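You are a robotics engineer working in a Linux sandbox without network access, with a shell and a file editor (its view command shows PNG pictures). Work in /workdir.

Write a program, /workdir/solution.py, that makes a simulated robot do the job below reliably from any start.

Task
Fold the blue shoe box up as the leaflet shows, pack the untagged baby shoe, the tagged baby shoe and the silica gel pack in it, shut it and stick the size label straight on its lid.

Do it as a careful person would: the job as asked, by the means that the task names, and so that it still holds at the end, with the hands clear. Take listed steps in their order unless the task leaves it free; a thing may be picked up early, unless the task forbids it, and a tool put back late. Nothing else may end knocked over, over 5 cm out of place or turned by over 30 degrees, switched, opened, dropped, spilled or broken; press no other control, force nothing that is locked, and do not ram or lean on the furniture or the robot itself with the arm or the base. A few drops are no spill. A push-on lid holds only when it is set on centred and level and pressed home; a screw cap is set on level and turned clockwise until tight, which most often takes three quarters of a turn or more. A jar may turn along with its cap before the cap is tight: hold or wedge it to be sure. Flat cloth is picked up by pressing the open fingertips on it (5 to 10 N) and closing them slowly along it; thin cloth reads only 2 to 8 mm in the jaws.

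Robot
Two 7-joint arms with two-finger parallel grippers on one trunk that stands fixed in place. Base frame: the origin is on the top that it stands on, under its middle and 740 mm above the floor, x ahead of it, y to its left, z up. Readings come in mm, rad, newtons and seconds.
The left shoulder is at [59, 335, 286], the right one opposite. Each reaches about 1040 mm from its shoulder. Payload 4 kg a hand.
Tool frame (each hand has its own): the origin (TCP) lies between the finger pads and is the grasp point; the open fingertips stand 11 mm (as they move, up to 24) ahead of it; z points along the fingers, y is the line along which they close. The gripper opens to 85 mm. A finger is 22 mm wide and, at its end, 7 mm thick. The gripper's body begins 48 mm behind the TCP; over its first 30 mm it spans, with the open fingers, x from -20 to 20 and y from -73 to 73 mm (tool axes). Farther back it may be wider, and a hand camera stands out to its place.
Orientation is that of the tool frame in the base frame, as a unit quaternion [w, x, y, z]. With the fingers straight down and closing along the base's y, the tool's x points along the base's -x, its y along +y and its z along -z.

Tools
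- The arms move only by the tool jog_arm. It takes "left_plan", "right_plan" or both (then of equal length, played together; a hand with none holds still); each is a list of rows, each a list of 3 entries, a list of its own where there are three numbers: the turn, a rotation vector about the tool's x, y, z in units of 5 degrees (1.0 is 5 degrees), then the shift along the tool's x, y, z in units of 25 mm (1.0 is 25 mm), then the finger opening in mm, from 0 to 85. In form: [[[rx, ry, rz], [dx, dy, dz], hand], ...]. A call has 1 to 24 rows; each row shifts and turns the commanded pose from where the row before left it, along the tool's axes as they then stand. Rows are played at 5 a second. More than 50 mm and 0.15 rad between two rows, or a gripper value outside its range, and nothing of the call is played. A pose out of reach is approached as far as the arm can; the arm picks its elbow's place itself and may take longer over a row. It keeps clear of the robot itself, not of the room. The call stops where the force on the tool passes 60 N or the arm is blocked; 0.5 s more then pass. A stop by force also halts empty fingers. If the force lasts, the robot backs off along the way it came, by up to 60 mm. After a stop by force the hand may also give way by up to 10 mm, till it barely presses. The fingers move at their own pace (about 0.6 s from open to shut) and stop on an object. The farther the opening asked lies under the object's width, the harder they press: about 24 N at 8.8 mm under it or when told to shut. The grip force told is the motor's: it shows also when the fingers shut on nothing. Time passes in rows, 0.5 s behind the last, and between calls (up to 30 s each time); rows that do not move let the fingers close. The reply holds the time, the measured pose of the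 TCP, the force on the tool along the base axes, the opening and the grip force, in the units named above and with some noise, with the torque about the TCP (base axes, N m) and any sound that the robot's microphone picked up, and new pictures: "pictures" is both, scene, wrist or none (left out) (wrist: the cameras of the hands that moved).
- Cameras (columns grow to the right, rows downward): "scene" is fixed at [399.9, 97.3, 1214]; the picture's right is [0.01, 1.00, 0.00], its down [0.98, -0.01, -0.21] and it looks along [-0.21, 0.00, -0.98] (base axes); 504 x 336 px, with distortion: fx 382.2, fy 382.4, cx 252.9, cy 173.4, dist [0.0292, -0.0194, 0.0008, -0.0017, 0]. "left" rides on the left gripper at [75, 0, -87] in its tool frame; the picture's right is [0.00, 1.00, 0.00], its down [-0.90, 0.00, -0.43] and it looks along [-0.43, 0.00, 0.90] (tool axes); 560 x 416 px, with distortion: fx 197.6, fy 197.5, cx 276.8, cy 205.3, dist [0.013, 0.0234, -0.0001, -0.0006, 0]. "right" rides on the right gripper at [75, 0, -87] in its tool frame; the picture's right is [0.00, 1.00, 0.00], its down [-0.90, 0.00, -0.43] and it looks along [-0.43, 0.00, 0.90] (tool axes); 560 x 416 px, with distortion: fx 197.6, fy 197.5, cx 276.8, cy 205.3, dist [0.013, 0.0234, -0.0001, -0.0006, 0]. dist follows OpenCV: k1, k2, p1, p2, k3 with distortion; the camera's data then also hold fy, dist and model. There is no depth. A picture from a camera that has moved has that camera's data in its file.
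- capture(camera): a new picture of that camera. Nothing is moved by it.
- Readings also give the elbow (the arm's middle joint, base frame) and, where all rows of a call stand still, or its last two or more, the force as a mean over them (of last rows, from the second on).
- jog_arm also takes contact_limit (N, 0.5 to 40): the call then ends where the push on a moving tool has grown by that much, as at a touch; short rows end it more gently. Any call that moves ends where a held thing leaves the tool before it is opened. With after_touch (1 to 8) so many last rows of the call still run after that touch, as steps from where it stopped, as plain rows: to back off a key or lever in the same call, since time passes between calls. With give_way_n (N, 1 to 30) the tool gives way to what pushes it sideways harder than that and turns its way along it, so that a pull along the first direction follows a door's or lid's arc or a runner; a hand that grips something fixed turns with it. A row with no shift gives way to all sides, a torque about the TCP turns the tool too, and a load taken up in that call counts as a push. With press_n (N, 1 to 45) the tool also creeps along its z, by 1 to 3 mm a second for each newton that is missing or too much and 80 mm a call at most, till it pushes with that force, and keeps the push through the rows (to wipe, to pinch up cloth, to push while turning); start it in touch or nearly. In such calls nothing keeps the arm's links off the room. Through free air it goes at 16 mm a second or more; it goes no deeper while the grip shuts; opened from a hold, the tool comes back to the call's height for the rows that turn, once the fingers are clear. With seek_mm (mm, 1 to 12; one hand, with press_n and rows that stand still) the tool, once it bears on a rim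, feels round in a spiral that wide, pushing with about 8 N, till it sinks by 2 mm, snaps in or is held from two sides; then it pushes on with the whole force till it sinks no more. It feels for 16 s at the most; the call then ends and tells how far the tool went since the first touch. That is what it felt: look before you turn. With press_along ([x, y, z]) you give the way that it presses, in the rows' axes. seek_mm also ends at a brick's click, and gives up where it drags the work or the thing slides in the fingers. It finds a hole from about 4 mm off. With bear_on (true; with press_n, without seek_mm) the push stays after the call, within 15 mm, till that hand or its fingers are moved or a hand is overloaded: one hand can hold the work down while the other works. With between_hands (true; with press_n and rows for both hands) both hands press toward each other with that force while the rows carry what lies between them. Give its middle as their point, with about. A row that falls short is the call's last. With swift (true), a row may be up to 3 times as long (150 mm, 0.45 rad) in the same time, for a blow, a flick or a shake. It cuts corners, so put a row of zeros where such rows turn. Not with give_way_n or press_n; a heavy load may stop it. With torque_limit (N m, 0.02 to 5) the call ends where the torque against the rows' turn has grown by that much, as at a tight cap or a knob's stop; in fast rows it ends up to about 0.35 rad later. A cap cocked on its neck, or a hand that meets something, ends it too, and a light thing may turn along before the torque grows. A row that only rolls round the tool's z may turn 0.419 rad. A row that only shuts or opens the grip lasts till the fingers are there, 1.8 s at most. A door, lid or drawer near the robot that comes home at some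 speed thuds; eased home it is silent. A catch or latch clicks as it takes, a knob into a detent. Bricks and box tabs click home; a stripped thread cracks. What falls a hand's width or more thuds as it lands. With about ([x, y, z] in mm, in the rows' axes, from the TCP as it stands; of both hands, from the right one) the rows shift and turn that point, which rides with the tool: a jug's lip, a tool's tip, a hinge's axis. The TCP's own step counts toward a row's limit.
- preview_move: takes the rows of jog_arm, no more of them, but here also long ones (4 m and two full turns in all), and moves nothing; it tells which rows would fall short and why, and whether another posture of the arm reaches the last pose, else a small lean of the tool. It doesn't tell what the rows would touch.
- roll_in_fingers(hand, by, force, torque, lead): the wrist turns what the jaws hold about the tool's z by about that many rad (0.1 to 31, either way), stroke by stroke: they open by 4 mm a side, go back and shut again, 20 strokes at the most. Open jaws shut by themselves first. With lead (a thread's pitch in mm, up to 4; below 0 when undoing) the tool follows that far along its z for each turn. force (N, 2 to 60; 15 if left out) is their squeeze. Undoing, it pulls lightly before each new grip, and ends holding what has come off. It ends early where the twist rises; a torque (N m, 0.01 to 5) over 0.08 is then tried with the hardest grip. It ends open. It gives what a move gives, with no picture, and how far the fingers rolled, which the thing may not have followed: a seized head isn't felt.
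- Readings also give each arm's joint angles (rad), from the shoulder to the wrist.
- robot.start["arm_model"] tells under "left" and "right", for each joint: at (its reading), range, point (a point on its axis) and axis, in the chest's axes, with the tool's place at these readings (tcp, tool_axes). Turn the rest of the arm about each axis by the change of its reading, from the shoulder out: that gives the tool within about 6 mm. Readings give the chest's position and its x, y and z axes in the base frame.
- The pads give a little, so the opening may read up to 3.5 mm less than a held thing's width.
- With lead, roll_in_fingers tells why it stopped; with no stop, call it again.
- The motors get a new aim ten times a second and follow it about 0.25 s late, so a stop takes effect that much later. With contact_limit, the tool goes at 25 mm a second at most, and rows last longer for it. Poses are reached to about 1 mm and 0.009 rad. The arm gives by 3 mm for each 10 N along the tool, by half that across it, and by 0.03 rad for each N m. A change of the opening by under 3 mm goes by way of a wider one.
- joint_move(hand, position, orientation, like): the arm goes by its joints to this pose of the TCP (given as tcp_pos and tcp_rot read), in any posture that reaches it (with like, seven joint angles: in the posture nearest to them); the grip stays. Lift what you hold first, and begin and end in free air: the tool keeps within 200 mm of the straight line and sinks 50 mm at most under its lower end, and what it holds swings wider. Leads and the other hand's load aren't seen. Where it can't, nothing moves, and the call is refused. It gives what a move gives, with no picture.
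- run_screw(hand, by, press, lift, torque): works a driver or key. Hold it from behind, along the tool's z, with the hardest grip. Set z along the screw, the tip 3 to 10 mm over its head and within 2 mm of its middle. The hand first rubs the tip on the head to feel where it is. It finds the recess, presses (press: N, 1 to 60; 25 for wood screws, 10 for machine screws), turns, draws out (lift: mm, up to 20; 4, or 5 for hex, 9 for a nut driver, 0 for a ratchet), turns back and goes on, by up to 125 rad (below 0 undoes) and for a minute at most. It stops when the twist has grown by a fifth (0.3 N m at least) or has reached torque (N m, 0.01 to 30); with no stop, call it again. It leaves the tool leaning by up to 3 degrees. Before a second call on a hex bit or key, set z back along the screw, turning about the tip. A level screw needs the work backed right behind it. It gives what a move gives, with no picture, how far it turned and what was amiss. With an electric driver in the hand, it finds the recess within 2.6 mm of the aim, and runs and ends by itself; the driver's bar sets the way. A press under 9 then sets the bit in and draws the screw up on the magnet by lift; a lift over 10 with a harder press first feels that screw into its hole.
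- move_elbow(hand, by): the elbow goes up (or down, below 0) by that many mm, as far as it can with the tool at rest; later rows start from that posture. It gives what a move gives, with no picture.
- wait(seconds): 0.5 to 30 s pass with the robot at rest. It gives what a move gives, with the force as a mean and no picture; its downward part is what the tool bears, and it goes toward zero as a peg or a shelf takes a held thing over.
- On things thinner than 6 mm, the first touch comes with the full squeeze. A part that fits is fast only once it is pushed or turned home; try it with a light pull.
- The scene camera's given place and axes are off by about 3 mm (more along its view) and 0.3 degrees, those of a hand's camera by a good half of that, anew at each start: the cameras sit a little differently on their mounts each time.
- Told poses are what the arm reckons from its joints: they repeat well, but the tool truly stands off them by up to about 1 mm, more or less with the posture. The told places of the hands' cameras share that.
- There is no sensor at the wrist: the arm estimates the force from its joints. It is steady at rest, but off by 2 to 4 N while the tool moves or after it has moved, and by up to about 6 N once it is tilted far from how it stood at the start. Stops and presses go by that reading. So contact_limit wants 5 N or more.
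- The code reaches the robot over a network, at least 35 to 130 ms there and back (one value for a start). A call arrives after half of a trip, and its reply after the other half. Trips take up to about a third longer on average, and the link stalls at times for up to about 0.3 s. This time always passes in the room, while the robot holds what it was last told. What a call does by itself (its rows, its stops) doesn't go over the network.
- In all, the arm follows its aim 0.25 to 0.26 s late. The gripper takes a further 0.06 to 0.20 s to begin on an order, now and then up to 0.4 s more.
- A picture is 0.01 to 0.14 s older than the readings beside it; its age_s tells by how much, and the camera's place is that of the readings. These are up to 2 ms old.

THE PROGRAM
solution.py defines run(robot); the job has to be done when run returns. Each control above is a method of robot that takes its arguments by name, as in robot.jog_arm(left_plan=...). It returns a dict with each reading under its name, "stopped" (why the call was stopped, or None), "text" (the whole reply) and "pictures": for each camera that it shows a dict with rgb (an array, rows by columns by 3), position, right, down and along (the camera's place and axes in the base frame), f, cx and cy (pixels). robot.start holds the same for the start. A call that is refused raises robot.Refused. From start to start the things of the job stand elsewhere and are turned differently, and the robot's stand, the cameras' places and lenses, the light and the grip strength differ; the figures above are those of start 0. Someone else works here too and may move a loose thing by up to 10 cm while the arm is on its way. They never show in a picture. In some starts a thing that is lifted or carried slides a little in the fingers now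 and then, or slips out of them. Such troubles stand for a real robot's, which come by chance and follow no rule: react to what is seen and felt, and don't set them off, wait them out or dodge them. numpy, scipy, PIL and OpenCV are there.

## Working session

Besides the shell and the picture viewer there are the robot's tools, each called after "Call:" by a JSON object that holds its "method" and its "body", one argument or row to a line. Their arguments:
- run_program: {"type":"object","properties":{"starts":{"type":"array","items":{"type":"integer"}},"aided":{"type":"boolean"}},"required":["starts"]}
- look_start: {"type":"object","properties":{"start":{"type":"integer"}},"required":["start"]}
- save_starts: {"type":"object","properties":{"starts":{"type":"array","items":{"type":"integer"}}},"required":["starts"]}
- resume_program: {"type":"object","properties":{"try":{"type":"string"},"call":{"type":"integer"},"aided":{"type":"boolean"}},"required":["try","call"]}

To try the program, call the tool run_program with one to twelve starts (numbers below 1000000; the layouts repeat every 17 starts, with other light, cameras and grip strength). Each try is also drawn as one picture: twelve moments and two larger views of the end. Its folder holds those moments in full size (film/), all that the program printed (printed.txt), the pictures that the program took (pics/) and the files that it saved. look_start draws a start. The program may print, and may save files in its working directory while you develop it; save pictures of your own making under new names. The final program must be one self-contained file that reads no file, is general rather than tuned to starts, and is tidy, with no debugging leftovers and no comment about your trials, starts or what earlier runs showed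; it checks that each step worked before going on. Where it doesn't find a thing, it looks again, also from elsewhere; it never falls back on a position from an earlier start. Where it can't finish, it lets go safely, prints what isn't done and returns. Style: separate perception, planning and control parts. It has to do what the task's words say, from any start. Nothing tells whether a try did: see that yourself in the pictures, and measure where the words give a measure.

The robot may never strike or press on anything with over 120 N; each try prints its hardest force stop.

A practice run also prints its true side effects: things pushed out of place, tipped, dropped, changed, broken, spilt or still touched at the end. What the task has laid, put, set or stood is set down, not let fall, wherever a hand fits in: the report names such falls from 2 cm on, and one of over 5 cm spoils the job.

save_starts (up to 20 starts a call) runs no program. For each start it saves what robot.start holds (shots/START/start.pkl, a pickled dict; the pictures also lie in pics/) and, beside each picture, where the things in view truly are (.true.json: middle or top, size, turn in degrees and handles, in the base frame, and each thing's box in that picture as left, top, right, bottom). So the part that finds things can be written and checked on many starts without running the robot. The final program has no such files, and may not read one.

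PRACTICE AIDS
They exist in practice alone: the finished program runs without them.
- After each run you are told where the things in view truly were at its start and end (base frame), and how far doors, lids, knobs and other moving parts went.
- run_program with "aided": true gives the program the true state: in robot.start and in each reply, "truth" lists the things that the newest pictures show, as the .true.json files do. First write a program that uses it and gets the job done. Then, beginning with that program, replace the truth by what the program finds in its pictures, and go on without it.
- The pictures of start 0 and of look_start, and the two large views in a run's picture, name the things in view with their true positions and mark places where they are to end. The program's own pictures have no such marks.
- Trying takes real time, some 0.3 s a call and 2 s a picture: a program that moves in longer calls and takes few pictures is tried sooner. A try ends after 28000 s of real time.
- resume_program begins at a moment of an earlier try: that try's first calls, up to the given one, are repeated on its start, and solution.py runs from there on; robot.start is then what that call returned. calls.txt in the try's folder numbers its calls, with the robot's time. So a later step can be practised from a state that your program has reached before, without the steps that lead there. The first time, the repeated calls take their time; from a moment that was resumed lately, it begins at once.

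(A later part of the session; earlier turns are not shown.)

```bash
cd /workdir; cat src/ylib.py src/y4.py src/y5.py
```

```text
import numpy as np, time, json, math
from scipy.spatial.transform import Rotation as Rot
np.set_printoptions(precision=1,suppress=True,linewidth=200)
def qR(q): return Rot.from_quat([q[1],q[2],q[3],q[0]]).as_matrix()
rx=lambda a:Rot.from_euler('x',a,degrees=True).as_matrix()
ry=lambda a:Rot.from_euler('y',a,degrees=True).as_matrix()
rz=lambda a:Rot.from_euler('z',a,degrees=True).as_matrix()
D=np.diag([-1.,1,-1])
V=lambda *a:np.array(a,float)
sin=lambda a:math.sin(math.radians(a)); cos=lambda a:math.cos(math.radians(a))
SH={'left':V(59,335,286),'right':V(59,-335,286)}
def down(az): return rz(az+180)@D
def lean(az,a): return Rot.from_rotvec(math.radians(a)*V(-sin(az),cos(az),0)).as_matrix()
def ahead(w): return 11.2+0.963*(math.sqrt(56.7**2-(w/2-5.5)**2)-43)
def wrap(a): return (a+180)%360-180
def split(R):
    z=-R[:,2]; ax=np.cross([0,0,1],z); n=np.linalg.norm(ax)
    t=ax/n*math.atan2(n,z[2]) if n>1e-9 else V(0,0,0)
    x=Rot.from_rotvec(-t).apply(R[:,0]); return t,math.degrees(math.atan2(x[1],x[0]))
def rho(h,p,R):
    w=p-309.5*R[:,2]-SH[h]; a=math.degrees(math.atan2(w[1],w[0])); return wrap(split(R)[1]-a),a
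def interp(h,p,R,p1,R1,step,n=1,ang=0.14):
    t0,_=split(R); t1,_=split(R1); r0,a0=rho(h,p,R); r1,a1=rho(h,p1,R1)
    y0=a0+r0; y1=a0+wrap(a1-a0)+r1
    if abs(wrap(y1-y0))<30: y1=y0+wrap(y1-y0)
    tot=np.linalg.norm(t1-t0+V(0,0,math.radians(y1-y0)))
    n=max(n,int(np.ceil(max(np.linalg.norm(p1-p)/step,tot*1.03/ang))))
    return [(p+(p1-p)*k,Rot.from_rotvec(t0+(t1-t0)*k).as_matrix()@down(y0+(y1-y0)*k)) for k in np.arange(1,n+1)/n]
class X:
    def __init__(s,robot):
        s.r=robot; s.st=robot.start; s.cmd={h:s.meas(h) for h in('left','right')}
        s.w={h:min(85,s.st[h+'_width']) if s.st[h+'_width']>2 and s.st[h+'_gripper_force']<5 else 0 for h in s.cmd}
        s.T={}; s.note(s.st); s.log=open('log.txt','w'); s.n=0; s.o=V(0,0,0); s.B=np.eye(3)
    def p(s,*a): print(*a,file=s.log,flush=True)
    def note(s,r):
        if r.get('truth'):
            for t in r['truth']: s.T[t['name'].replace('blue shoe box ','')]=dict(t)
            s.seen=[t['name'].replace('blue shoe box ','') for t in r['truth']]
    def meas(s,h): return np.array(s.st[h+'_tcp_pos'],float),qR(s.st[h+'_tcp_rot'])
    def F(s,h): return np.array(s.st[h+'_ft_force'])
    def frame(s,o=None,yaw=None):
        if o is None: t=s.T['blue shoe box']; o=t['centre']; yaw=t['yaw']
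        s.o=V(o[0],o[1],0); s.B=rz(yaw); s.yaw=yaw
    def wp(s,p,R,w=None,side=0,tip=True,step=45,n=1):
        "box-frame waypoint; side: which pad face (tool y sign) is the point; tip: at the fingertip's level"
        return dict(p=V(*p),R=R,w=w,side=side,tip=tip,step=step,n=n)
    def path(s,h,pts):
        out=[];p,R=s.cmd[h]; w=s.w[h]
        for k in pts:
            if k['w'] is not None: w=k['w']
            R1=s.B@k['R']; p1=s.o+s.B@k['p']-R1@V(0,k['side']*w/2,ahead(w) if k['tip'] else 0)
            out+=[(q,Q,w) for q,Q in interp(h,p,R,p1,R1,k['step'],k['n'])]; p,R=p1,R1
        return out
    def rows(s,h,path):
        out=[];p,R=s.cmd[h]
        for q,Q,w in path:
            out.append([list(map(float,Rot.from_matrix(R.T@Q).as_rotvec()/math.radians(5))),list(map(float,R.T@(q-p)/25)),float(w)]); p,R=q,Q; s.w[h]=w
        s.cmd[h]=(p,R); return out
    def go(s,plans,pic=None,quiet=False,soft=False,**kw):
        import re
        paths={h:s.path(h,v) for h,v in plans.items()}
        n=max(len(v) for v in paths.values())
        for h in plans: paths[h]=paths[h]+[paths[h][-1]]*(n-len(paths[h]))
        i=0; again=0
        while i<n:
            k={h+'_plan':s.rows(h,v[i:i+24]) for h,v in paths.items()}
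            if pic and i+24>=n: k['pictures']=pic
            s.st=s.r.jog_arm(**k,**kw); s.n+=1; s.note(s.st); s.clicks=getattr(s,'clicks',0)+s.st['text'].count('click')
            extra=[l for l in s.st['text'].split('\n') if not l.startswith(('left_','right_','chest','time_s','left joints','right joints','stops so far'))]
            if extra: s.p('   !',s.n,extra)
            if s.st['stopped'] or 'out of reach' in s.st['text']:
                idle={h:s.cmd[h] for h in s.cmd if h not in paths}
                for h in (s.cmd if s.st['stopped'] else plans): s.cmd[h]=s.meas(h)
                for h,c in idle.items():
                    if np.linalg.norm(c[0]-s.cmd[h][0])>2.5:
                        st=s.st; s.r.jog_arm(**{h+'_plan':s.rows(h,[(q,Q,s.w[h]) for q,Q in interp(h,*s.cmd[h],*c,8)])}); s.n+=1
                m=re.search(r'stopped in row (\d+).*held thing left',s.st['text'])
                if m and again<4:
                    again+=1; i+=max(0,int(m.group(1))-2)
                    br={h:[(q,Q,v[i][2]) for q,Q in interp(h,*s.cmd[h],*v[i][:2],45)] for h,v in paths.items()}; nb=max(map(len,br.values()))
                    paths={h:br[h]+br[h][-1:]*(nb-len(br[h]))+v[i+1:] for h,v in paths.items()}; n=n-i-1+nb; i=0; continue
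                if not kw and not soft: s.cap('scene'); raise RuntimeError('stop')
                break
            i+=24
        if not quiet: s.p(s.n,'t%.0f'%s.st['time_s'],*['%s err %s F %s w %.1f'%(h[0],s.B.T@(s.meas(h)[0]-s.cmd[h][0]),s.B.T@s.F(h),s.st[h+'_width']) for h in plans])
        if pic: s.angles()
        return s.st
    def wait(s,t): s.st=s.r.wait(seconds=t); s.n+=1
    def cap(s,c):
        r=s.r.capture(camera=c); s.n+=1; s.note(r); s.angles(); return r
    def angles(s):
        b=s.T.get('blue shoe box',{})
        ab=lambda k:''.join(w[0] for w in k.split())
        s.p('   ANG',s.n,' '.join('%s=%.0f'%(ab(k),s.T[k]['now']) for k in s.seen if 'now' in s.T[k] and 'shoe' not in k),'box' if 'blue shoe box' in s.seen else 'old',b.get('centre'),b.get('yaw'),b.get('tilt',''))
import pickle
_go=X.go
def go(s,*a,**k):
    try: return _go(s,*a,**k)
    finally: s.keep()
def keep(s):
    s.states=getattr(s,'states',{}); s.states[s.n]=dict(cmd={h:(p.tolist(),R.tolist()) for h,(p,R) in s.cmd.items()},w=dict(s.w),o=s.o.tolist(),yaw=s.yaw)
    json.dump(s.states,open('state.json','w'))
def restore(s,d,n):
    s.cmd={h:(np.array(p),np.array(R)) for h,(p,R) in d['cmd'].items()}; s.w=d['w']; s.frame(d['o'],d['yaw']); s.n=n
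X.go=go; X.keep=keep; X.restore=restore
def angles(s):
    b=s.T.get('blue shoe box',{}); ab=lambda k:''.join(w[0] for w in k.split())
    a={ab(k):s.T[k]['now'] for k in s.seen if 'now' in s.T[k] and 'shoe' not in k}
    for k in s.seen:
        if k.endswith('ear') and k.split()[1][0]+'w' not in a:
            ax=np.array(s.T[k]['axis'])@s.B; sg=(1 if k.split()[1]=='front' else -1)
            if k.startswith('left'): ax=-ax
            a[k.split()[1][0]+'w~']=math.degrees(math.atan2(ax[2]*sg,-ax[1]))%360
    s.p('   ANG',s.n,' '.join('%s=%.0f'%kv for kv in sorted(a.items())),'box' if 'blue shoe box' in s.seen else 'old',b.get('centre'),b.get('yaw'),b.get('tilt',''))
X.angles=angles
class Edge:
    "a flat panel: hinge point H, outward azimuth az, length L"
    def __init__(s,x,H,az,L,cam):
        s.x=x; s.H=V(*H,0); s.az=az; s.d=V(cos(az),sin(az),0); s.L=L; s.R0=down(cam); s.side=1 if s.R0[:,1]@s.d>0 else -1
    def P(s,d,z,l,w=55,**kw): return s.x.wp(s.H+s.d*d+V(0,0,z),lean(s.az,l)@s.R0,w,s.side,**kw)
    def C(s,d,z,w,l=0,**kw): return s.x.wp(s.H+s.d*d+V(0,0,z),lean(s.az,l)@s.R0,w,0,tip=False,**kw)
    def above(s): return [s.P(s.L+9,120,6),s.P(s.L+9,15,6)]
    def stage1(s,h,top=50,pre=(7.5,9.5)):
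        x=s.x; L=s.L
        x.go({h:[s.P(L+9,0.3,6,step=6),s.P(L-pre[0],0.3,6,step=5)]},quiet=1)
        ts=[t for t in (1.5,3.5,6,10,15,21,28,35,42,50,58,66,74) if t<=top]
        arc=[s.P((L-np.interp(t,[0,12,40,70],[pre[0],pre[1],pre[1],5]))*cos(t),(L-np.interp(t,[0,12,40,70],[pre[0],pre[1],pre[1],5]))*sin(t),6) for t in ts]
        x.go({h:arc[:6]})
        x.go({h:arc[6:]+[s.P((L+16)*cos(top-5),(L+16)*sin(top-5),10),s.P(L+9,45,20)]},pic='scene')
    def ramp(s):
        f=s.L/74.5
        return [s.P(s.L+1,6,20,step=20),s.P(s.L-11,7,20),s.P(43.5*f,25*f,20,step=12),s.P(23.5*f,38*f,15,step=15),s.P(9.5,42*f,5)]
def need(x,name,lo,hi=999):
    if name in x.seen and not lo<=x.T[name]['now']<=hi: raise RuntimeError(name)
SIDE={1:'right',-1:'left'}
def front(x,A,Bh,s):
    wp=x.wp; RA=lean(90+90*s,15)@down(180); e=Edge(x,(50*s,-66.5),-90,74.5,90-90*s)
    x.go({A:[wp((-15*s,15,150),RA,0),wp((-15*s,15,15),RA)],Bh:e.above()},quiet=1)
    x.go({A:[wp((-15*s,15,-7),RA,step=6)]},quiet=1)
    e.stage1(Bh)
    x.go({Bh:e.ramp()+[e.C(0,60,30,n=2),e.C(0,60,0,n=3)]},quiet=1)
    x.go({A:[wp((-15*s,15,40),RA),wp((-150*s,105,120),RA)]},quiet=1)
def drag(x,Bh,s,o,yaw):
    x.frame(o,yaw); x.go({Bh:[x.wp((50*s,-66.5,60),down(90-90*s),tip=False,step=25)]},pic='scene')
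def back(x,A,Bh,s):
    wp=x.wp; k=-s; RB=down(90-90*s); e=Edge(x,(105*k,107),90-90*k,63,90); RP=lean(-90,15)@RB
    x.go({Bh:[wp((50*s,-66.5,60),RB,25,tip=False,n=2),wp((50*s,-66.5,90),RB,25),wp((50*s,30,90),RP,0),wp((50*s,30,12),RP),wp((50*s,30,-7),RP,step=6)],A:e.above()},quiet=1)
    e.stage1(A)
    def at(t,l=None,dz=0,**kw):
        R=lean(-90,t-42 if l is None else l)@e.R0; c=V(105*k,66.5+45*cos(t)-42*sin(t),1.5+45*sin(t)+42*cos(t)+dz)-5.5*R[:,2]
        return wp(c,R,tip=False,**kw)
    x.go({A:e.ramp()+[e.C(0,49,20,n=2),at(0),at(0,w=0,n=3)]},pic='scene')
    x.go({A:[at(t) for t in (3,7,12,18,25,33,41,48)]},pic='scene'); need(x,'back wall',35)
    x.go({A:[at(t) for t in (56,64,72,80,87,92)]},pic='scene'); need(x,'back wall',80)
    x.go({A:[at(92,50,-8,step=4)]},pic='scene')
    x.go({A:[at(92,38,-17,n=4)]},pic='scene')
    x.go({A:[at(92,25,-28,n=4)]},pic='both'); need(x,'back wall',80)
    x.go({Bh:[wp((60*s,10,100),RP),wp((50*s,-100,100),RB)]},pic='scene')
def overfold(x,Bh,s):
    e=Edge(x,(50*s,-66.5),-90,74.5,90-90*s)
    over=lambda t,**k:e.P(60*cos(t)+1.5*sin(t),1.5+60*sin(t)-1.5*cos(t),0,**k)
    x.go({Bh:[e.P(70,90,10),e.P(70,40,10),e.P(25,40,10,step=15),e.P(-10,58,0,step=15)]+[over(t) for t in (110,120,130,136,142,148,154)]},pic='scene')
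    x.wait(12)
    x.go({Bh:[over(t) for t in (140,125,110)]+[e.P(15,58,0,n=2),e.P(15,100,0)]},pic='scene')
def ears(x,A,k):
    wp=x.wp; R0=down(-90); out=90-90*k
    R=lean(out,12)@R0
    c=lambda f,r=42,o=15:(k*(105+r*cos(f)+o*sin(f)),-67.5+r*sin(f)-o*cos(f))
    Rf=lambda f:lean(90,8*min(1,max(0,(f-60)/90)))@lean(out,25)@R0
    x.go({A:[wp((*c(0,42,28),120),Rf(0),0),wp((*c(0,42,28),14),Rf(0))]+[wp((*c(f),14),Rf(f)) for f in range(0,166,15)]+[wp((*c(170),14),Rf(170),n=5)]},pic='scene')
    x.go({A:[wp((*c(135),50),Rf(170)),wp((*c(120),95),Rf(170)),wp((k*200,0,110),R)]},pic='scene'); need(x,SIDE[k]+' front ear',65)
    c=lambda f,r=42,o=15:(k*(105+r*cos(f)+o*sin(f)),66.5-r*sin(f)+o*cos(f))
    Rf=lambda f:lean(-90,15*min(1,max(0,(f-30)/90)))@lean(out,35-15*min(1,max(0,(f-90)/60)))@R0
    x.go({A:[wp((k*200,40,60),Rf(0)),wp((k*200,92,30),Rf(0)),wp((k*150,90,25),Rf(0))]+[wp((*c(f),25),Rf(f)) for f in range(0,91,15)]},pic='scene')
    x.go({A:[wp((*c(f),25),Rf(f)) for f in range(105,166,15)]+[wp((*c(170),25),Rf(170),n=5)]},pic='both')
    x.go({A:[wp((*c(135),50),Rf(170)),wp((*c(120),95),Rf(170)),wp((k*220,0,130),R0)]},pic='both'); need(x,SIDE[k]+' back ear',65); x.p(x.T[SIDE[k]+' back ear']['now'])
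def raise_side(x,A,k):
    e=Edge(x,(186.5*k,20),90-90*k,79,-90); P=e.P
    x.go({A:e.above()})
    e.stage1(A,top=66,pre=(7.5,8))
    e=Edge(x,(186.5*k,0),90-90*k,79,-90); P=e.P
    x.go({A:[P(80,6,20,step=20),P(67,7,20),P(45,30,20,step=12),P(22,52,15,step=15),P(3,62,5)]},pic='scene')
    Q=lambda t,**kw:e.C(-78.5+75*cos(t)+7*cos(45+t/2),75*sin(t)+62,10,**kw)
    x.go({A:[Q(20,n=3)]+[Q(t) for t in range(30,91,10)]},pic='scene')
    x.wait(3)
    x.go({A:[e.C(-66,140,50,n=2),e.C(-46,190,50),e.C(74,170,50,25)]},pic='scene')
def roll(x,A,k):
    e=Edge(x,(0,0),90-90*k,0,-90); P=lambda a,z,l,w=50,**kw:e.P(a,z,l,w,**kw)
    x.go({A:[P(250,85,30),P(160,85,30,step=20)]},pic='scene')
    x.go({A:[P(130,75,30,step=10),P(112,58,28,step=10)]},pic='scene')
    x.go({A:[P(110,45,12,step=10),P(110,38,0,step=10)]},pic='scene')
    x.go({A:[P(110,38,0,w) for w in (43,36,29,22,15)]},pic='scene')
    x.go({A:[e.C(104.5,62,0,n=4)]},pic='both')
    x.go({A:[e.C(104.5,62,30,n=2),e.C(104.5,130,30)]},pic='both')
def front(x,A,Bh,s):
    wp=x.wp; RA=lean(90+90*s,15)@down(180); e=Edge(x,(45*s,-66.5),-90,74.5,90-90*s)
    x.go({A:[wp((-15*s,40,150),RA,0),wp((-15*s,40,15),RA)],Bh:e.above()},quiet=1)
    x.go({A:[wp((-15*s,40,-7),RA,step=6)]},quiet=1)
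    e.stage1(Bh)
    e=Edge(x,(80*s,-66.5),-90,74.5,90-90*s)
    over=lambda t,**k:e.P(60*cos(t)+1.5*sin(t),1.5+60*sin(t)-1.5*cos(t),0,**k)
    x.go({Bh:[e.P(83,45,20)]+e.ramp()+[e.P(-10,58,0,step=15)]+[over(t) for t in (110,120,130,136,142,148,154)]},pic='scene')
    x.wait(10)
    x.go({Bh:[over(t) for t in (140,125,110,95)]+[e.C(0,64,40,n=2)]},pic='scene')
    x.go({Bh:[e.C(0,64,0,n=3)]})
    x.go({A:[wp((-15*s,40,60),RA),wp((-150*s,105,130),RA)]},quiet=1)
def drag(x,Bh,s,o,yaw):
    x.frame(o,yaw); x.go({Bh:[x.wp((80*s,-66.5,64),down(90-90*s),tip=False,step=25)]},pic='scene')
def back(x,A,Bh,s):
    wp=x.wp; k=-s; RB=down(90-90*s); e=Edge(x,(105*k,107),90-90*k,63,90); RP=lean(-90,15)@RB
    x.go({Bh:[wp((80*s,-66.5,64),RB,25,tip=False,n=2),wp((80*s,-66.5,95),RB,25),wp((50*s,40,95),RP,0),wp((50*s,40,12),RP),wp((50*s,40,-7),RP,step=6)],A:e.above()},pic='scene')
    e.stage1(A)
    def at(t,l=None,dz=0,**kw):
        R=lean(-90,t-50 if l is None else l)@e.R0; c=V(105*k,66.5+54*cos(t)-44*sin(t),1.5+54*sin(t)+44*cos(t)+dz)-5.5*R[:,2]
        return wp(c,R,tip=False,**kw)
    x.go({A:e.ramp()+[e.C(0,52,20,n=2),at(0),at(0,w=0,n=3)]},pic='scene')
    x.go({A:[at(t) for t in (3,7,12,18,25,33,41,48)]},pic='scene'); need(x,'back wall',35)
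    x.go({A:[at(t) for t in (56,64,72,80,87,92)]},pic='scene'); need(x,'back wall',80)
    x.go({A:[at(92,None,-11,step=4)]},pic='scene')
    x.go({Bh:[wp((60*s,20,100),RP),wp((170*s,-60,130),RB)]},pic='scene')
def earpose(x,k,t,e,a=36,b=6,l=50,w=None,dz=0,**kw):
    Rw=lean(-90,t); Re=lean(90-90*k,90-e)
    R=Rw@Re@lean(90,l)@down(90); p=V(105*k,66.5,1.5+dz)+Rw@(Re@V(0,b,a))
    return x.wp(p-R[:,2]*ahead(0),R,w,tip=False,**kw)
def back(x,A,Bh,s):
    wp=x.wp; k=-s; RB=down(90-90*s); e=Edge(x,(105*k,97),90-90*k,63,90); RP=lean(-90,15)@down(-90)
    x.go({Bh:[wp((80*s,-66.5,64),RB,25,tip=False,n=2),wp((80*s,-66.5,95),RB,25),wp((50*s,28,95),RP,0),wp((50*s,28,12),RP),wp((50*s,28,-7),RP,step=6)],A:e.above()},pic='scene')
    e.stage1(A)
    at=lambda *a,**kw:earpose(x,k,*a,**kw)
    x.go({A:e.ramp()+[e.C(0,56,20,n=2),at(0,90),at(0,90,w=0,n=3)]},pic='scene')
    x.go({A:[at(t,90) for t in (3,7,12,18,25,33,41,48)]},pic='scene'); need(x,'back wall',35)
    x.go({A:[at(t,e) for t,e in ((55,85),(62,78),(68,71),(74,64),(79,58),(84,55),(88,55))]},pic='scene'); need(x,'back wall',75)
    x.go({A:[at(88,55,dz=-10,step=4)]},pic='scene')
    x.go({Bh:[wp((50*s,28,10),RP,step=6),wp((60*s,20,100),RP),wp((170*s,-60,130),RP)]},pic='scene')
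def back_ear(x,A,k):
    out=90-90*k; R0=down(-90); W=lambda u,v,z,lo,lf,**kw:x.wp((k*u,v,z),lean(-90,lf)@lean(out,lo)@R0,0,**kw)
    x.go({A:[W(200,0,110,30,0),W(195,45,40,47,0),W(195,92,24,47,0),W(158,90,22,47,0)]+[W(*p) for p in[(157,70,22,47,0),(155,50,22,47,0),(148,32,22,45,8),(132,20,24,35,14),(112,16,28,25,18),(90,20,32,20,22),(74,32,36,15,24),(66,44,38,15,25)]]+[W(65,47,38,15,25,n=5)]},pic='scene')
    x.go({A:[W(80,15,45,15,22),W(90,0,95,15,15),W(170,-70,120,20,0)]},pic='scene')
def front_ear(x,A,k):
    wp=x.wp; R0=down(-90); out=90-90*k
    c=lambda f,r=42,o=15:(k*(105+r*cos(f)+o*sin(f)),-67.5+r*sin(f)-o*cos(f))
    Rf=lambda f:lean(90,8*min(1,max(0,(f-60)/90)))@lean(out,25)@R0
    x.go({A:[wp((*c(0,42,32),110),Rf(0),0),wp((*c(0,42,32),14),Rf(0))]+[wp((*c(f),14),Rf(f)) for f in range(0,166,15)]+[wp((*c(165),14),Rf(170),n=4)]},pic='scene')
    x.go({A:[wp((*c(135),50),Rf(170)),wp((*c(120),95),Rf(170)),wp((k*200,0,110),lean(out,12)@R0)]},pic='scene')
def raise_side(x,A,k):
    e=Edge(x,(186.5*k,20),90-90*k,79,-90); P=e.P
    x.go({A:e.above()})
    e.stage1(A,top=58,pre=(7.5,8))
    e=Edge(x,(186.5*k,-5),90-90*k,79,-90); P=e.P
    x.go({A:[P(80,6,20,step=20),P(67,7,20),P(45,30,20,step=12),P(22,52,15,step=15),P(3,62,5)]},pic='scene')
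    Q=lambda t,**kw:e.C(-78.5+75*cos(t)+7*cos(45+t/2),75*sin(t)+62,10,**kw)
    x.go({A:[Q(20,n=3)]+[Q(t) for t in range(30,91,10)]},pic='scene')
    x.go({A:[e.C(-66,140,40,n=2),e.C(-30,130,60),e.C(0,120,60),e.C(10,175,60),e.C(70,170,0,15)]},pic='scene')
def roll(x,A,k):
    e=Edge(x,(0,-5),90-90*k,0,-90)
    I=lambda u,z,l,w,**kw:x.wp((k*u,-5,z),lean(e.az,l)@e.R0,w,-e.side,**kw)
    x.go({A:[I(235,95,15,0),I(175,95,15,0,step=20),I(135,105,15,0,step=15),I(105,110,12,0,step=15)]},pic='scene')
    x.go({A:[I(84,104,8,0,step=12),I(70,92,0,0,step=12),I(66,82,-8,0,n=3)]},pic='scene')
    x.go({A:[I(66,82,-8,w) for w in range(6,73,6)]+[I(66,80,0,72),I(66,78,8,72)]},pic='both')
    x.go({A:[I(*p) for p in[(66,72,8,66),(66,66,8,60),(67,60,6,54),(69,54,4,48),(72,48,2,42),(76,43,0,36)]]},pic='both')
    x.go({A:[I(*p) for p in[(80,39,0,30),(85,36,0,25),(90,34,0,20),(95,33,0,15)]]},pic='both')
    x.go({A:[e.C(104.5,57,0,n=4)]},pic='both')
    x.go({A:[e.C(104.5,57,30,n=3),e.C(104.5,130,30)]},pic='both')
```

```bash
cd /workdir; cat src/y7.py src/z1.py src/z2.py
```

```text
def latch(x,A,k):
    e=Edge(x,(0,-5),90-90*k,0,-90); heard=0
    for w in (8.7,8.0,9.2,7.5):
        for z,ww in ((33,14),(33,w),(20,w),(9,w),(30,w)):
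            x.go({A:[e.C(104.5,z,ww,n=3)]},pic='scene' if z==9 else None); heard+=x.st['text'].count('click')
        if heard: return
    raise RuntimeError('no click')
def roll(x,A,k):
    e=Edge(x,(0,-5),90-90*k,0,-90)
    I=lambda u,z,l,w,**kw:x.wp((k*u,-5,z),lean(e.az,l)@e.R0,w,-e.side,**kw)
    x.go({A:[I(235,95,15,0),I(175,95,15,0,step=20),I(135,105,15,0,step=15),I(105,110,12,0,step=15)]})
    x.go({A:[I(84,104,8,0,step=12),I(70,92,0,0,step=12),I(66,82,-8,0,n=3)]},pic='scene')
    x.go({A:[I(66,82,-8,w) for w in range(6,73,6)]+[I(66,80,0,72),I(66,78,8,72)]},pic='scene')
    x.go({A:[I(*p) for p in[(66,72,8,66),(66,66,8,60),(67,60,6,54),(69,54,4,48),(72,48,2,42),(76,43,0,36)]]},pic='scene')
    x.go({A:[I(*p) for p in[(80,39,0,30),(85,36,0,25),(90,34,0,20),(95,33,0,15)]]},pic='scene')
def slide(x,pts,o,yaw,step=20):
    o0,y0=x.o.copy(),x.yaw; n=max(2,int(max(np.linalg.norm(V(*o,0)-o0)/step,abs(yaw-y0)/5))+1); P={h:[] for h in pts}
    for f in np.arange(1,n+1)/n:
        f=f*f*(3-2*f)*.5+f*.5; B=rz(y0+(yaw-y0)*f); c=o0+(V(*o,0)-o0)*f
        for h in pts:
            p,R=x.cmd[h]; P[h].append(x.wp(rz(-yaw)@(c+B@rz(-y0)@(p-o0)-V(*o,0)),rz(-yaw)@B@rz(-y0)@R,tip=False))
    x.frame(o,yaw); x.go(P,pic='scene')
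def back(x,A,Bh,s):
    wp=x.wp; k=-s; RB=down(90-90*s); e=Edge(x,(105*k,97),90-90*k,63,90); RP=lean(-90,15)@down(-90)
    x.go({Bh:[wp((80*s,-66.5,64),RB,25,tip=False,n=2),wp((80*s,-66.5,95),RB,25),wp((50*s,28,95),RP,0),wp((50*s,28,12),RP),wp((50*s,28,-3),RP,step=6)],A:e.above()})
    e.stage1(A)
    at=lambda *a,**kw:earpose(x,k,*a,**kw)
    x.go({A:e.ramp()+[e.C(0,56,20,n=2),at(0,90),at(0,90,w=0,n=3)]})
    x.go({A:[at(t,90) for t in (3,7,12,18,25,33,41,48)]})
    x.go({A:[at(t,e) for t,e in ((55,85),(62,78),(68,71),(74,64),(79,58),(85,55),(90,55))]},pic='scene'); need(x,'back wall',75)
    x.go({A:[at(90,55,dz=-10,step=4)]})
    x.go({Bh:[wp((50*s,28,10),RP,step=6),wp((60*s,20,100),RP),wp((170*s,-60,130),RP)]},pic='scene')
def backoff(x,h,d,w=None,**kw):
    p,R=x.cmd[h]; return x.wp(x.B.T@(p-R[:,2]*d-x.o),x.B.T@R,w,tip=False,**kw)
def back_ear2(x,A,k):
    out=90-90*k; R0=down(-90); W=lambda u,v,z,lo,lf,**kw:x.wp((k*u,v,z),lean(-90,lf)@lean(out,lo)@R0,0,**kw)
    x.go({A:[W(190,5,110,15,20),W(170,38,26,15,20)]+[W(*p) for p in[(150,30,24,15,20),(132,20,24,15,20),(112,16,28,15,20),(90,20,32,15,22),(74,32,36,15,24),(66,44,38,15,25)]]+[W(65,47,38,15,25,n=5)]},pic='scene')
    x.go({A:[W(80,15,45,15,22),W(90,0,95,15,15),W(170,-70,120,20,0)]},quiet=1)
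def fold(x):
    A='right'; B='left'; s=1; wp=x.wp; Z=down(-90)
    x.frame((276,90),88); front(x,A,B,s); drag(x,B,s,(420,60),90); back(x,A,B,s)
    back_ear(x,B,s); front_ear(x,B,s); raise_side(x,B,s); roll(x,B,s); latch(x,B,s)
    x.go({B:[wp((104.5,-5,40),Z,14,tip=False,n=2),wp((104.5,0,58),Z,14,tip=False,n=2),wp((104.5,0,58),Z,0,tip=False,n=3)]})
    at=lambda *a,**kw:earpose(x,-1,*a,**kw)
    x.go({A:[at(88,55,dz=3,step=4),at(88,75,dz=3),at(88,100,dz=3),at(88,80,dz=3),at(88,60,dz=3),at(88,55,dz=3,w=24,n=3)]},pic='scene')
    x.go({A:[backoff(x,A,110),wp((-200,-20,130),lean(180,15)@Z,0)]},pic='scene')
    slide(x,{B:0,A:0},(325,60),90)
    x.go({B:[wp((104.5,0,55),Z,0,tip=False,n=2)]})
    back_ear2(x,A,-1); front_ear(x,A,-1); raise_side(x,A,-1); roll(x,A,-1); latch(x,A,-1)
    x.go({A:[wp((-104.5,-5,34),Z,14,tip=False,n=2),wp((-104.5,-5,60),Z,14,tip=False,n=2),wp((-104.5,-5,60),Z,30,tip=False,n=2),wp((-104.5,-5,130),Z),wp((-200,-60,200),Z,85)]},pic='scene')
    x.go({B:[wp((104.5,0,58),Z,30,tip=False,n=3),wp((104.5,0,120),Z),wp((250,-100,250),Z,85)]},pic='both')
def pack(x):
    wp=x.wp; x.cap('scene'); b=x.T['blue shoe box']; BX=(b['centre'],b['yaw'])
    def world(h,p,az,w): x.frame((0,0),0); x.go({h:[wp(p,down(az),w)]},quiet=1)
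    def shoe(h,name,toe,v,cam,via):
        t=x.T[name]; wall=(-1 if v>0 else 1)*(1 if toe==180 else -1); R=down(cam)
        x.frame(t['centre'],t['yaw']); p=(16*wall,-30)
        x.go({h:[wp((*p,300 if via else 150),R,22),wp((*p,80),R,22),wp((*p,32),R,22,step=10),wp((*p,32),R,0,n=4),wp((*p,300 if via else 140),R,step=25)]})
        x.frame(*BX); Q=rz(toe-90); q=V(-20,v,0)+Q@V(*p,0)
        x.go({h:[wp((-260,-40,300),rz(-45)@Q@R)]*via+[wp(q+V(0,0,140),Q@R),wp(q+V(0,0,36),Q@R,step=12)]},pic='scene')
        x.go({h:[wp(q+V(0,0,36),Q@R,18,n=3),wp(q+V(0,0,140),Q@R,step=20)]},pic='both'); t=x.T[name]; x.p(name,x.B.T@(V(*t['centre'])-x.o),t['yaw'],t['tilt'])
    shoe('right','untagged baby shoe',180,22,90,0); world('right',(480,-560,330),-20,85)
    world('left',(420,-100,330),-100,22)
    shoe('left','tagged baby shoe',180,-33,90,1)
    h='left'; t=x.T['silica gel pack']; x.frame(*BX); x.go({h:[wp((-260,-40,200),down(-90),60)]},quiet=1)
    x.frame(t['centre'],t['yaw']); R=down(180)
    x.go({h:[wp((0,0,150),R,50),wp((0,0,9),R,50,step=20),wp((0,0,9),R,24,n=4),wp((0,0,150),R)]})
    x.frame(*BX); R=down(0)
    x.go({h:[wp((-200,-20,150),down(-90)),wp((72,-2,130),R),wp((72,-2,13),R,step=12)]},pic='scene')
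    x.go({h:[wp((72,-2,13),R,38,n=3),wp((72,-2,140),R,step=15),wp((250,-100,250),down(-90),85)]},pic='both'); t=x.T['silica gel pack']; x.p('gel',x.B.T@(V(*t['centre'])-x.o),t['yaw'],t['tilt'])
class Lid:
    def __init__(s,x,b=86): s.x=x; s.H=V(0,66.5+75.5*cos(b),1.5+75.5*sin(b)); s.t0=b-90
    def flap(s,k,t,f,w=None,d=0,**kw):
        Rl=lean(-90,t); Rf=Rl@lean(-90,f); R=Rf@lean(90-90*k,45)@down(90-90*k)
        return s.x.wp(s.H+Rl@V(0,0,129)+Rf@V(60*k,0,36)-R[:,2]*(ahead(0)+d),R,w,tip=False,**kw)
    def wing(s,k,t,e,w=None,d=0,**kw):
        Rl=lean(-90,t); Rw=Rl@rz(-k*e); R=Rw@lean(90-90*k,25)@down(90-90*k)
        return s.x.wp(s.H+Rl@V(97*k,0,0)+Rw@V(46*k,0,80)-R[:,2]*(ahead(0)+d),R,w,tip=False,**kw)
    def vee(s,t,f,cam,w=None,l=None,d=0,a=42,u=0,**kw):
        "rear fingertip on the lid, a from the crease"
        R=lean(-90,t+f/2-90 if l is None else l)@down(cam); side=1 if R[1,1]>0 else -1
        return s.x.wp(s.H+lean(-90,t)@V(u,1.5,129-a)-R[:,2]*d,R,2*a*cos(f/2)+3*sin(f/2) if w is None else w,side,**kw)
def shut(x,var=0):
    wp=x.wp; x.cap('scene'); b=x.T['blue shoe box']; x.frame(b['centre'],b['yaw']); L=Lid(x); t0=L.t0; A='right'; B='left'
    x.go({A:[wp((-260,-60,330),down(180),50),L.flap(-1,t0,0,50,90),L.flap(-1,t0,0,50,step=20),L.flap(-1,t0,0,0,n=4)]},pic='scene')
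    x.go({A:[L.flap(-1,t0,f) for f in list(range(8,105,8))]},pic='scene')
    x.go({A:[L.flap(-1,t0,f) for f in (92,80,68,56)]+[L.flap(-1,t0,54,30,n=3),L.flap(-1,t0,54,30,80)]},pic='scene')
    both=lambda f:{A:f(-1),B:f(1)}
    x.go(both(lambda k:[wp((230*k,20,300),lean(90-90*k,22)@down(90-90*k),40),L.wing(k,t0,0,40,70)]),quiet=1)
    x.go(both(lambda k:[L.wing(k,t0,0,40,step=20),L.wing(k,t0,0,0,n=4)]),pic='scene')
    x.go(both(lambda k:[L.wing(k,t0,e) for e in list(range(7,98,7))+[97]]),pic='scene')
    x.go(both(lambda k:[L.wing(k,t,np.interp(t,[30,47],[97,92])) for t in (3,10,17,24,30,36,41,45)]),pic='both')
    x.go({B:[L.wing(1,45,92,20,n=3),L.wing(1,45,92,20,70)]},pic='scene')
    x.go({B:[wp((170,-80,290),lean(-90,30)@down(-20),85),L.vee(46,52,0,85,d=70,u=35),L.vee(46,52,0,85,d=1,u=35,step=15)]},pic='scene')
    x.go({A:[L.wing(-1,45,92,20,n=3),L.wing(-1,45,92,20,70),wp((-230,-130,220),lean(-90,40)@down(-90),85)]},pic='both')
    x.go({B:[L.vee(46,f,0,u=35) for f in (52,59,66,74,82,90,98,106,112,112)]},pic='both')
    x.go({B:[L.vee(t,112,0,u=35) for t in (52,57,61,65,68)]},pic='both')
    x.go({B:[L.vee(70,112,0,76,28,u=35,n=2),L.vee(73,112,0,85,24,u=35,n=2)]+[L.vee(t,112,0,85,18,u=35) for t in (77,81,85,88,90,92)]},pic='both')
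    x.go({B:[L.vee(90,112,0,85,18,d=60,u=35),wp((250,-100,250),down(-90),85)]},pic='both')
    x.wait(5); x.cap('scene')
def label(x,u,F0,l0=55,dp=13):
    wp=x.wp; h='left'; x.frame((327,458),124); e=Edge(x,(0,-46),-90,0,180)
    U=lambda u,d,z,l,w,**kw:wp((u,-46-d,z),lean(-90,l)@e.R0,w,-e.side,**kw)
    def rep(s): t=x.T['size label']; x.p(s,t['centre'],t['yaw'],t['tilt'],t['foot_top_z'],x.T.get('label feeder',{}).get('centre'))
    x.go({h:[U(u,30,150,l0,24),U(u,20,85,l0,24),U(u,-dp+2,82,l0,24,step=10)]},quiet=1)
    x.go({h:[U(u,-dp+2,82,l0,w) for w in (18,12,6,0,0,0)]},quiet=1)
    x.go({h:[U(u,-dp-4,92,l0,0,step=4)]}); z=92; free=0; out=[]
    while z<150 and x.st['time_s']<70:
        x.wait(1); f=-x.F(h)[2]; out.append('%.0f:%.0f/%.1f'%(x.st['time_s'],z,f))
        if f<F0-1.5:
            z+=min(6,(F0-f)/2); x.go({h:[U(u,-dp-4-min(12,(z-92)*.6),z,l0,0,step=3)]},quiet=1)
    x.p(*out)
    x.go({h:[U(u,-20,170,50,0)]},pic='wrist'); rep('free')
    x.frame((276,90),88); U0=U; U=lambda d,z,w=0,l=l0,**kw:U0(20+u,d,z,l,w,**kw)
    x.go({h:[U(-dp,130,l=45),U(-dp,85)]},pic='both'); rep('over')
    for a in (44,36,26,14,5):
        x.go({h:[U(-92+79*cos(a),3+79*sin(a),step=4)]},pic='wrist'); rep(a)
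    R=lean(150,25)@down(150+180); g='right'
    x.go({g:[wp((-20,40,100),R,0),wp((10+u/2,25,20),R),wp((10+u/2,25,0),R,step=6)]},pic='both'); rep('press')
    x.go({h:[U(-dp,14,6,n=3)]},pic='wrist'); rep('open')
    for d in (-8,-3,2,8,20):
        x.go({h:[U(d,14,6,step=2)]},pic='wrist'); rep(d)
        if np.linalg.norm(x.F(h))>6: x.wait(6); x.p(x.F(h))
    x.go({h:[U(60,60,8,step=15)],g:[wp((10,25,60),R,step=15)]},pic='both'); rep('free')
```

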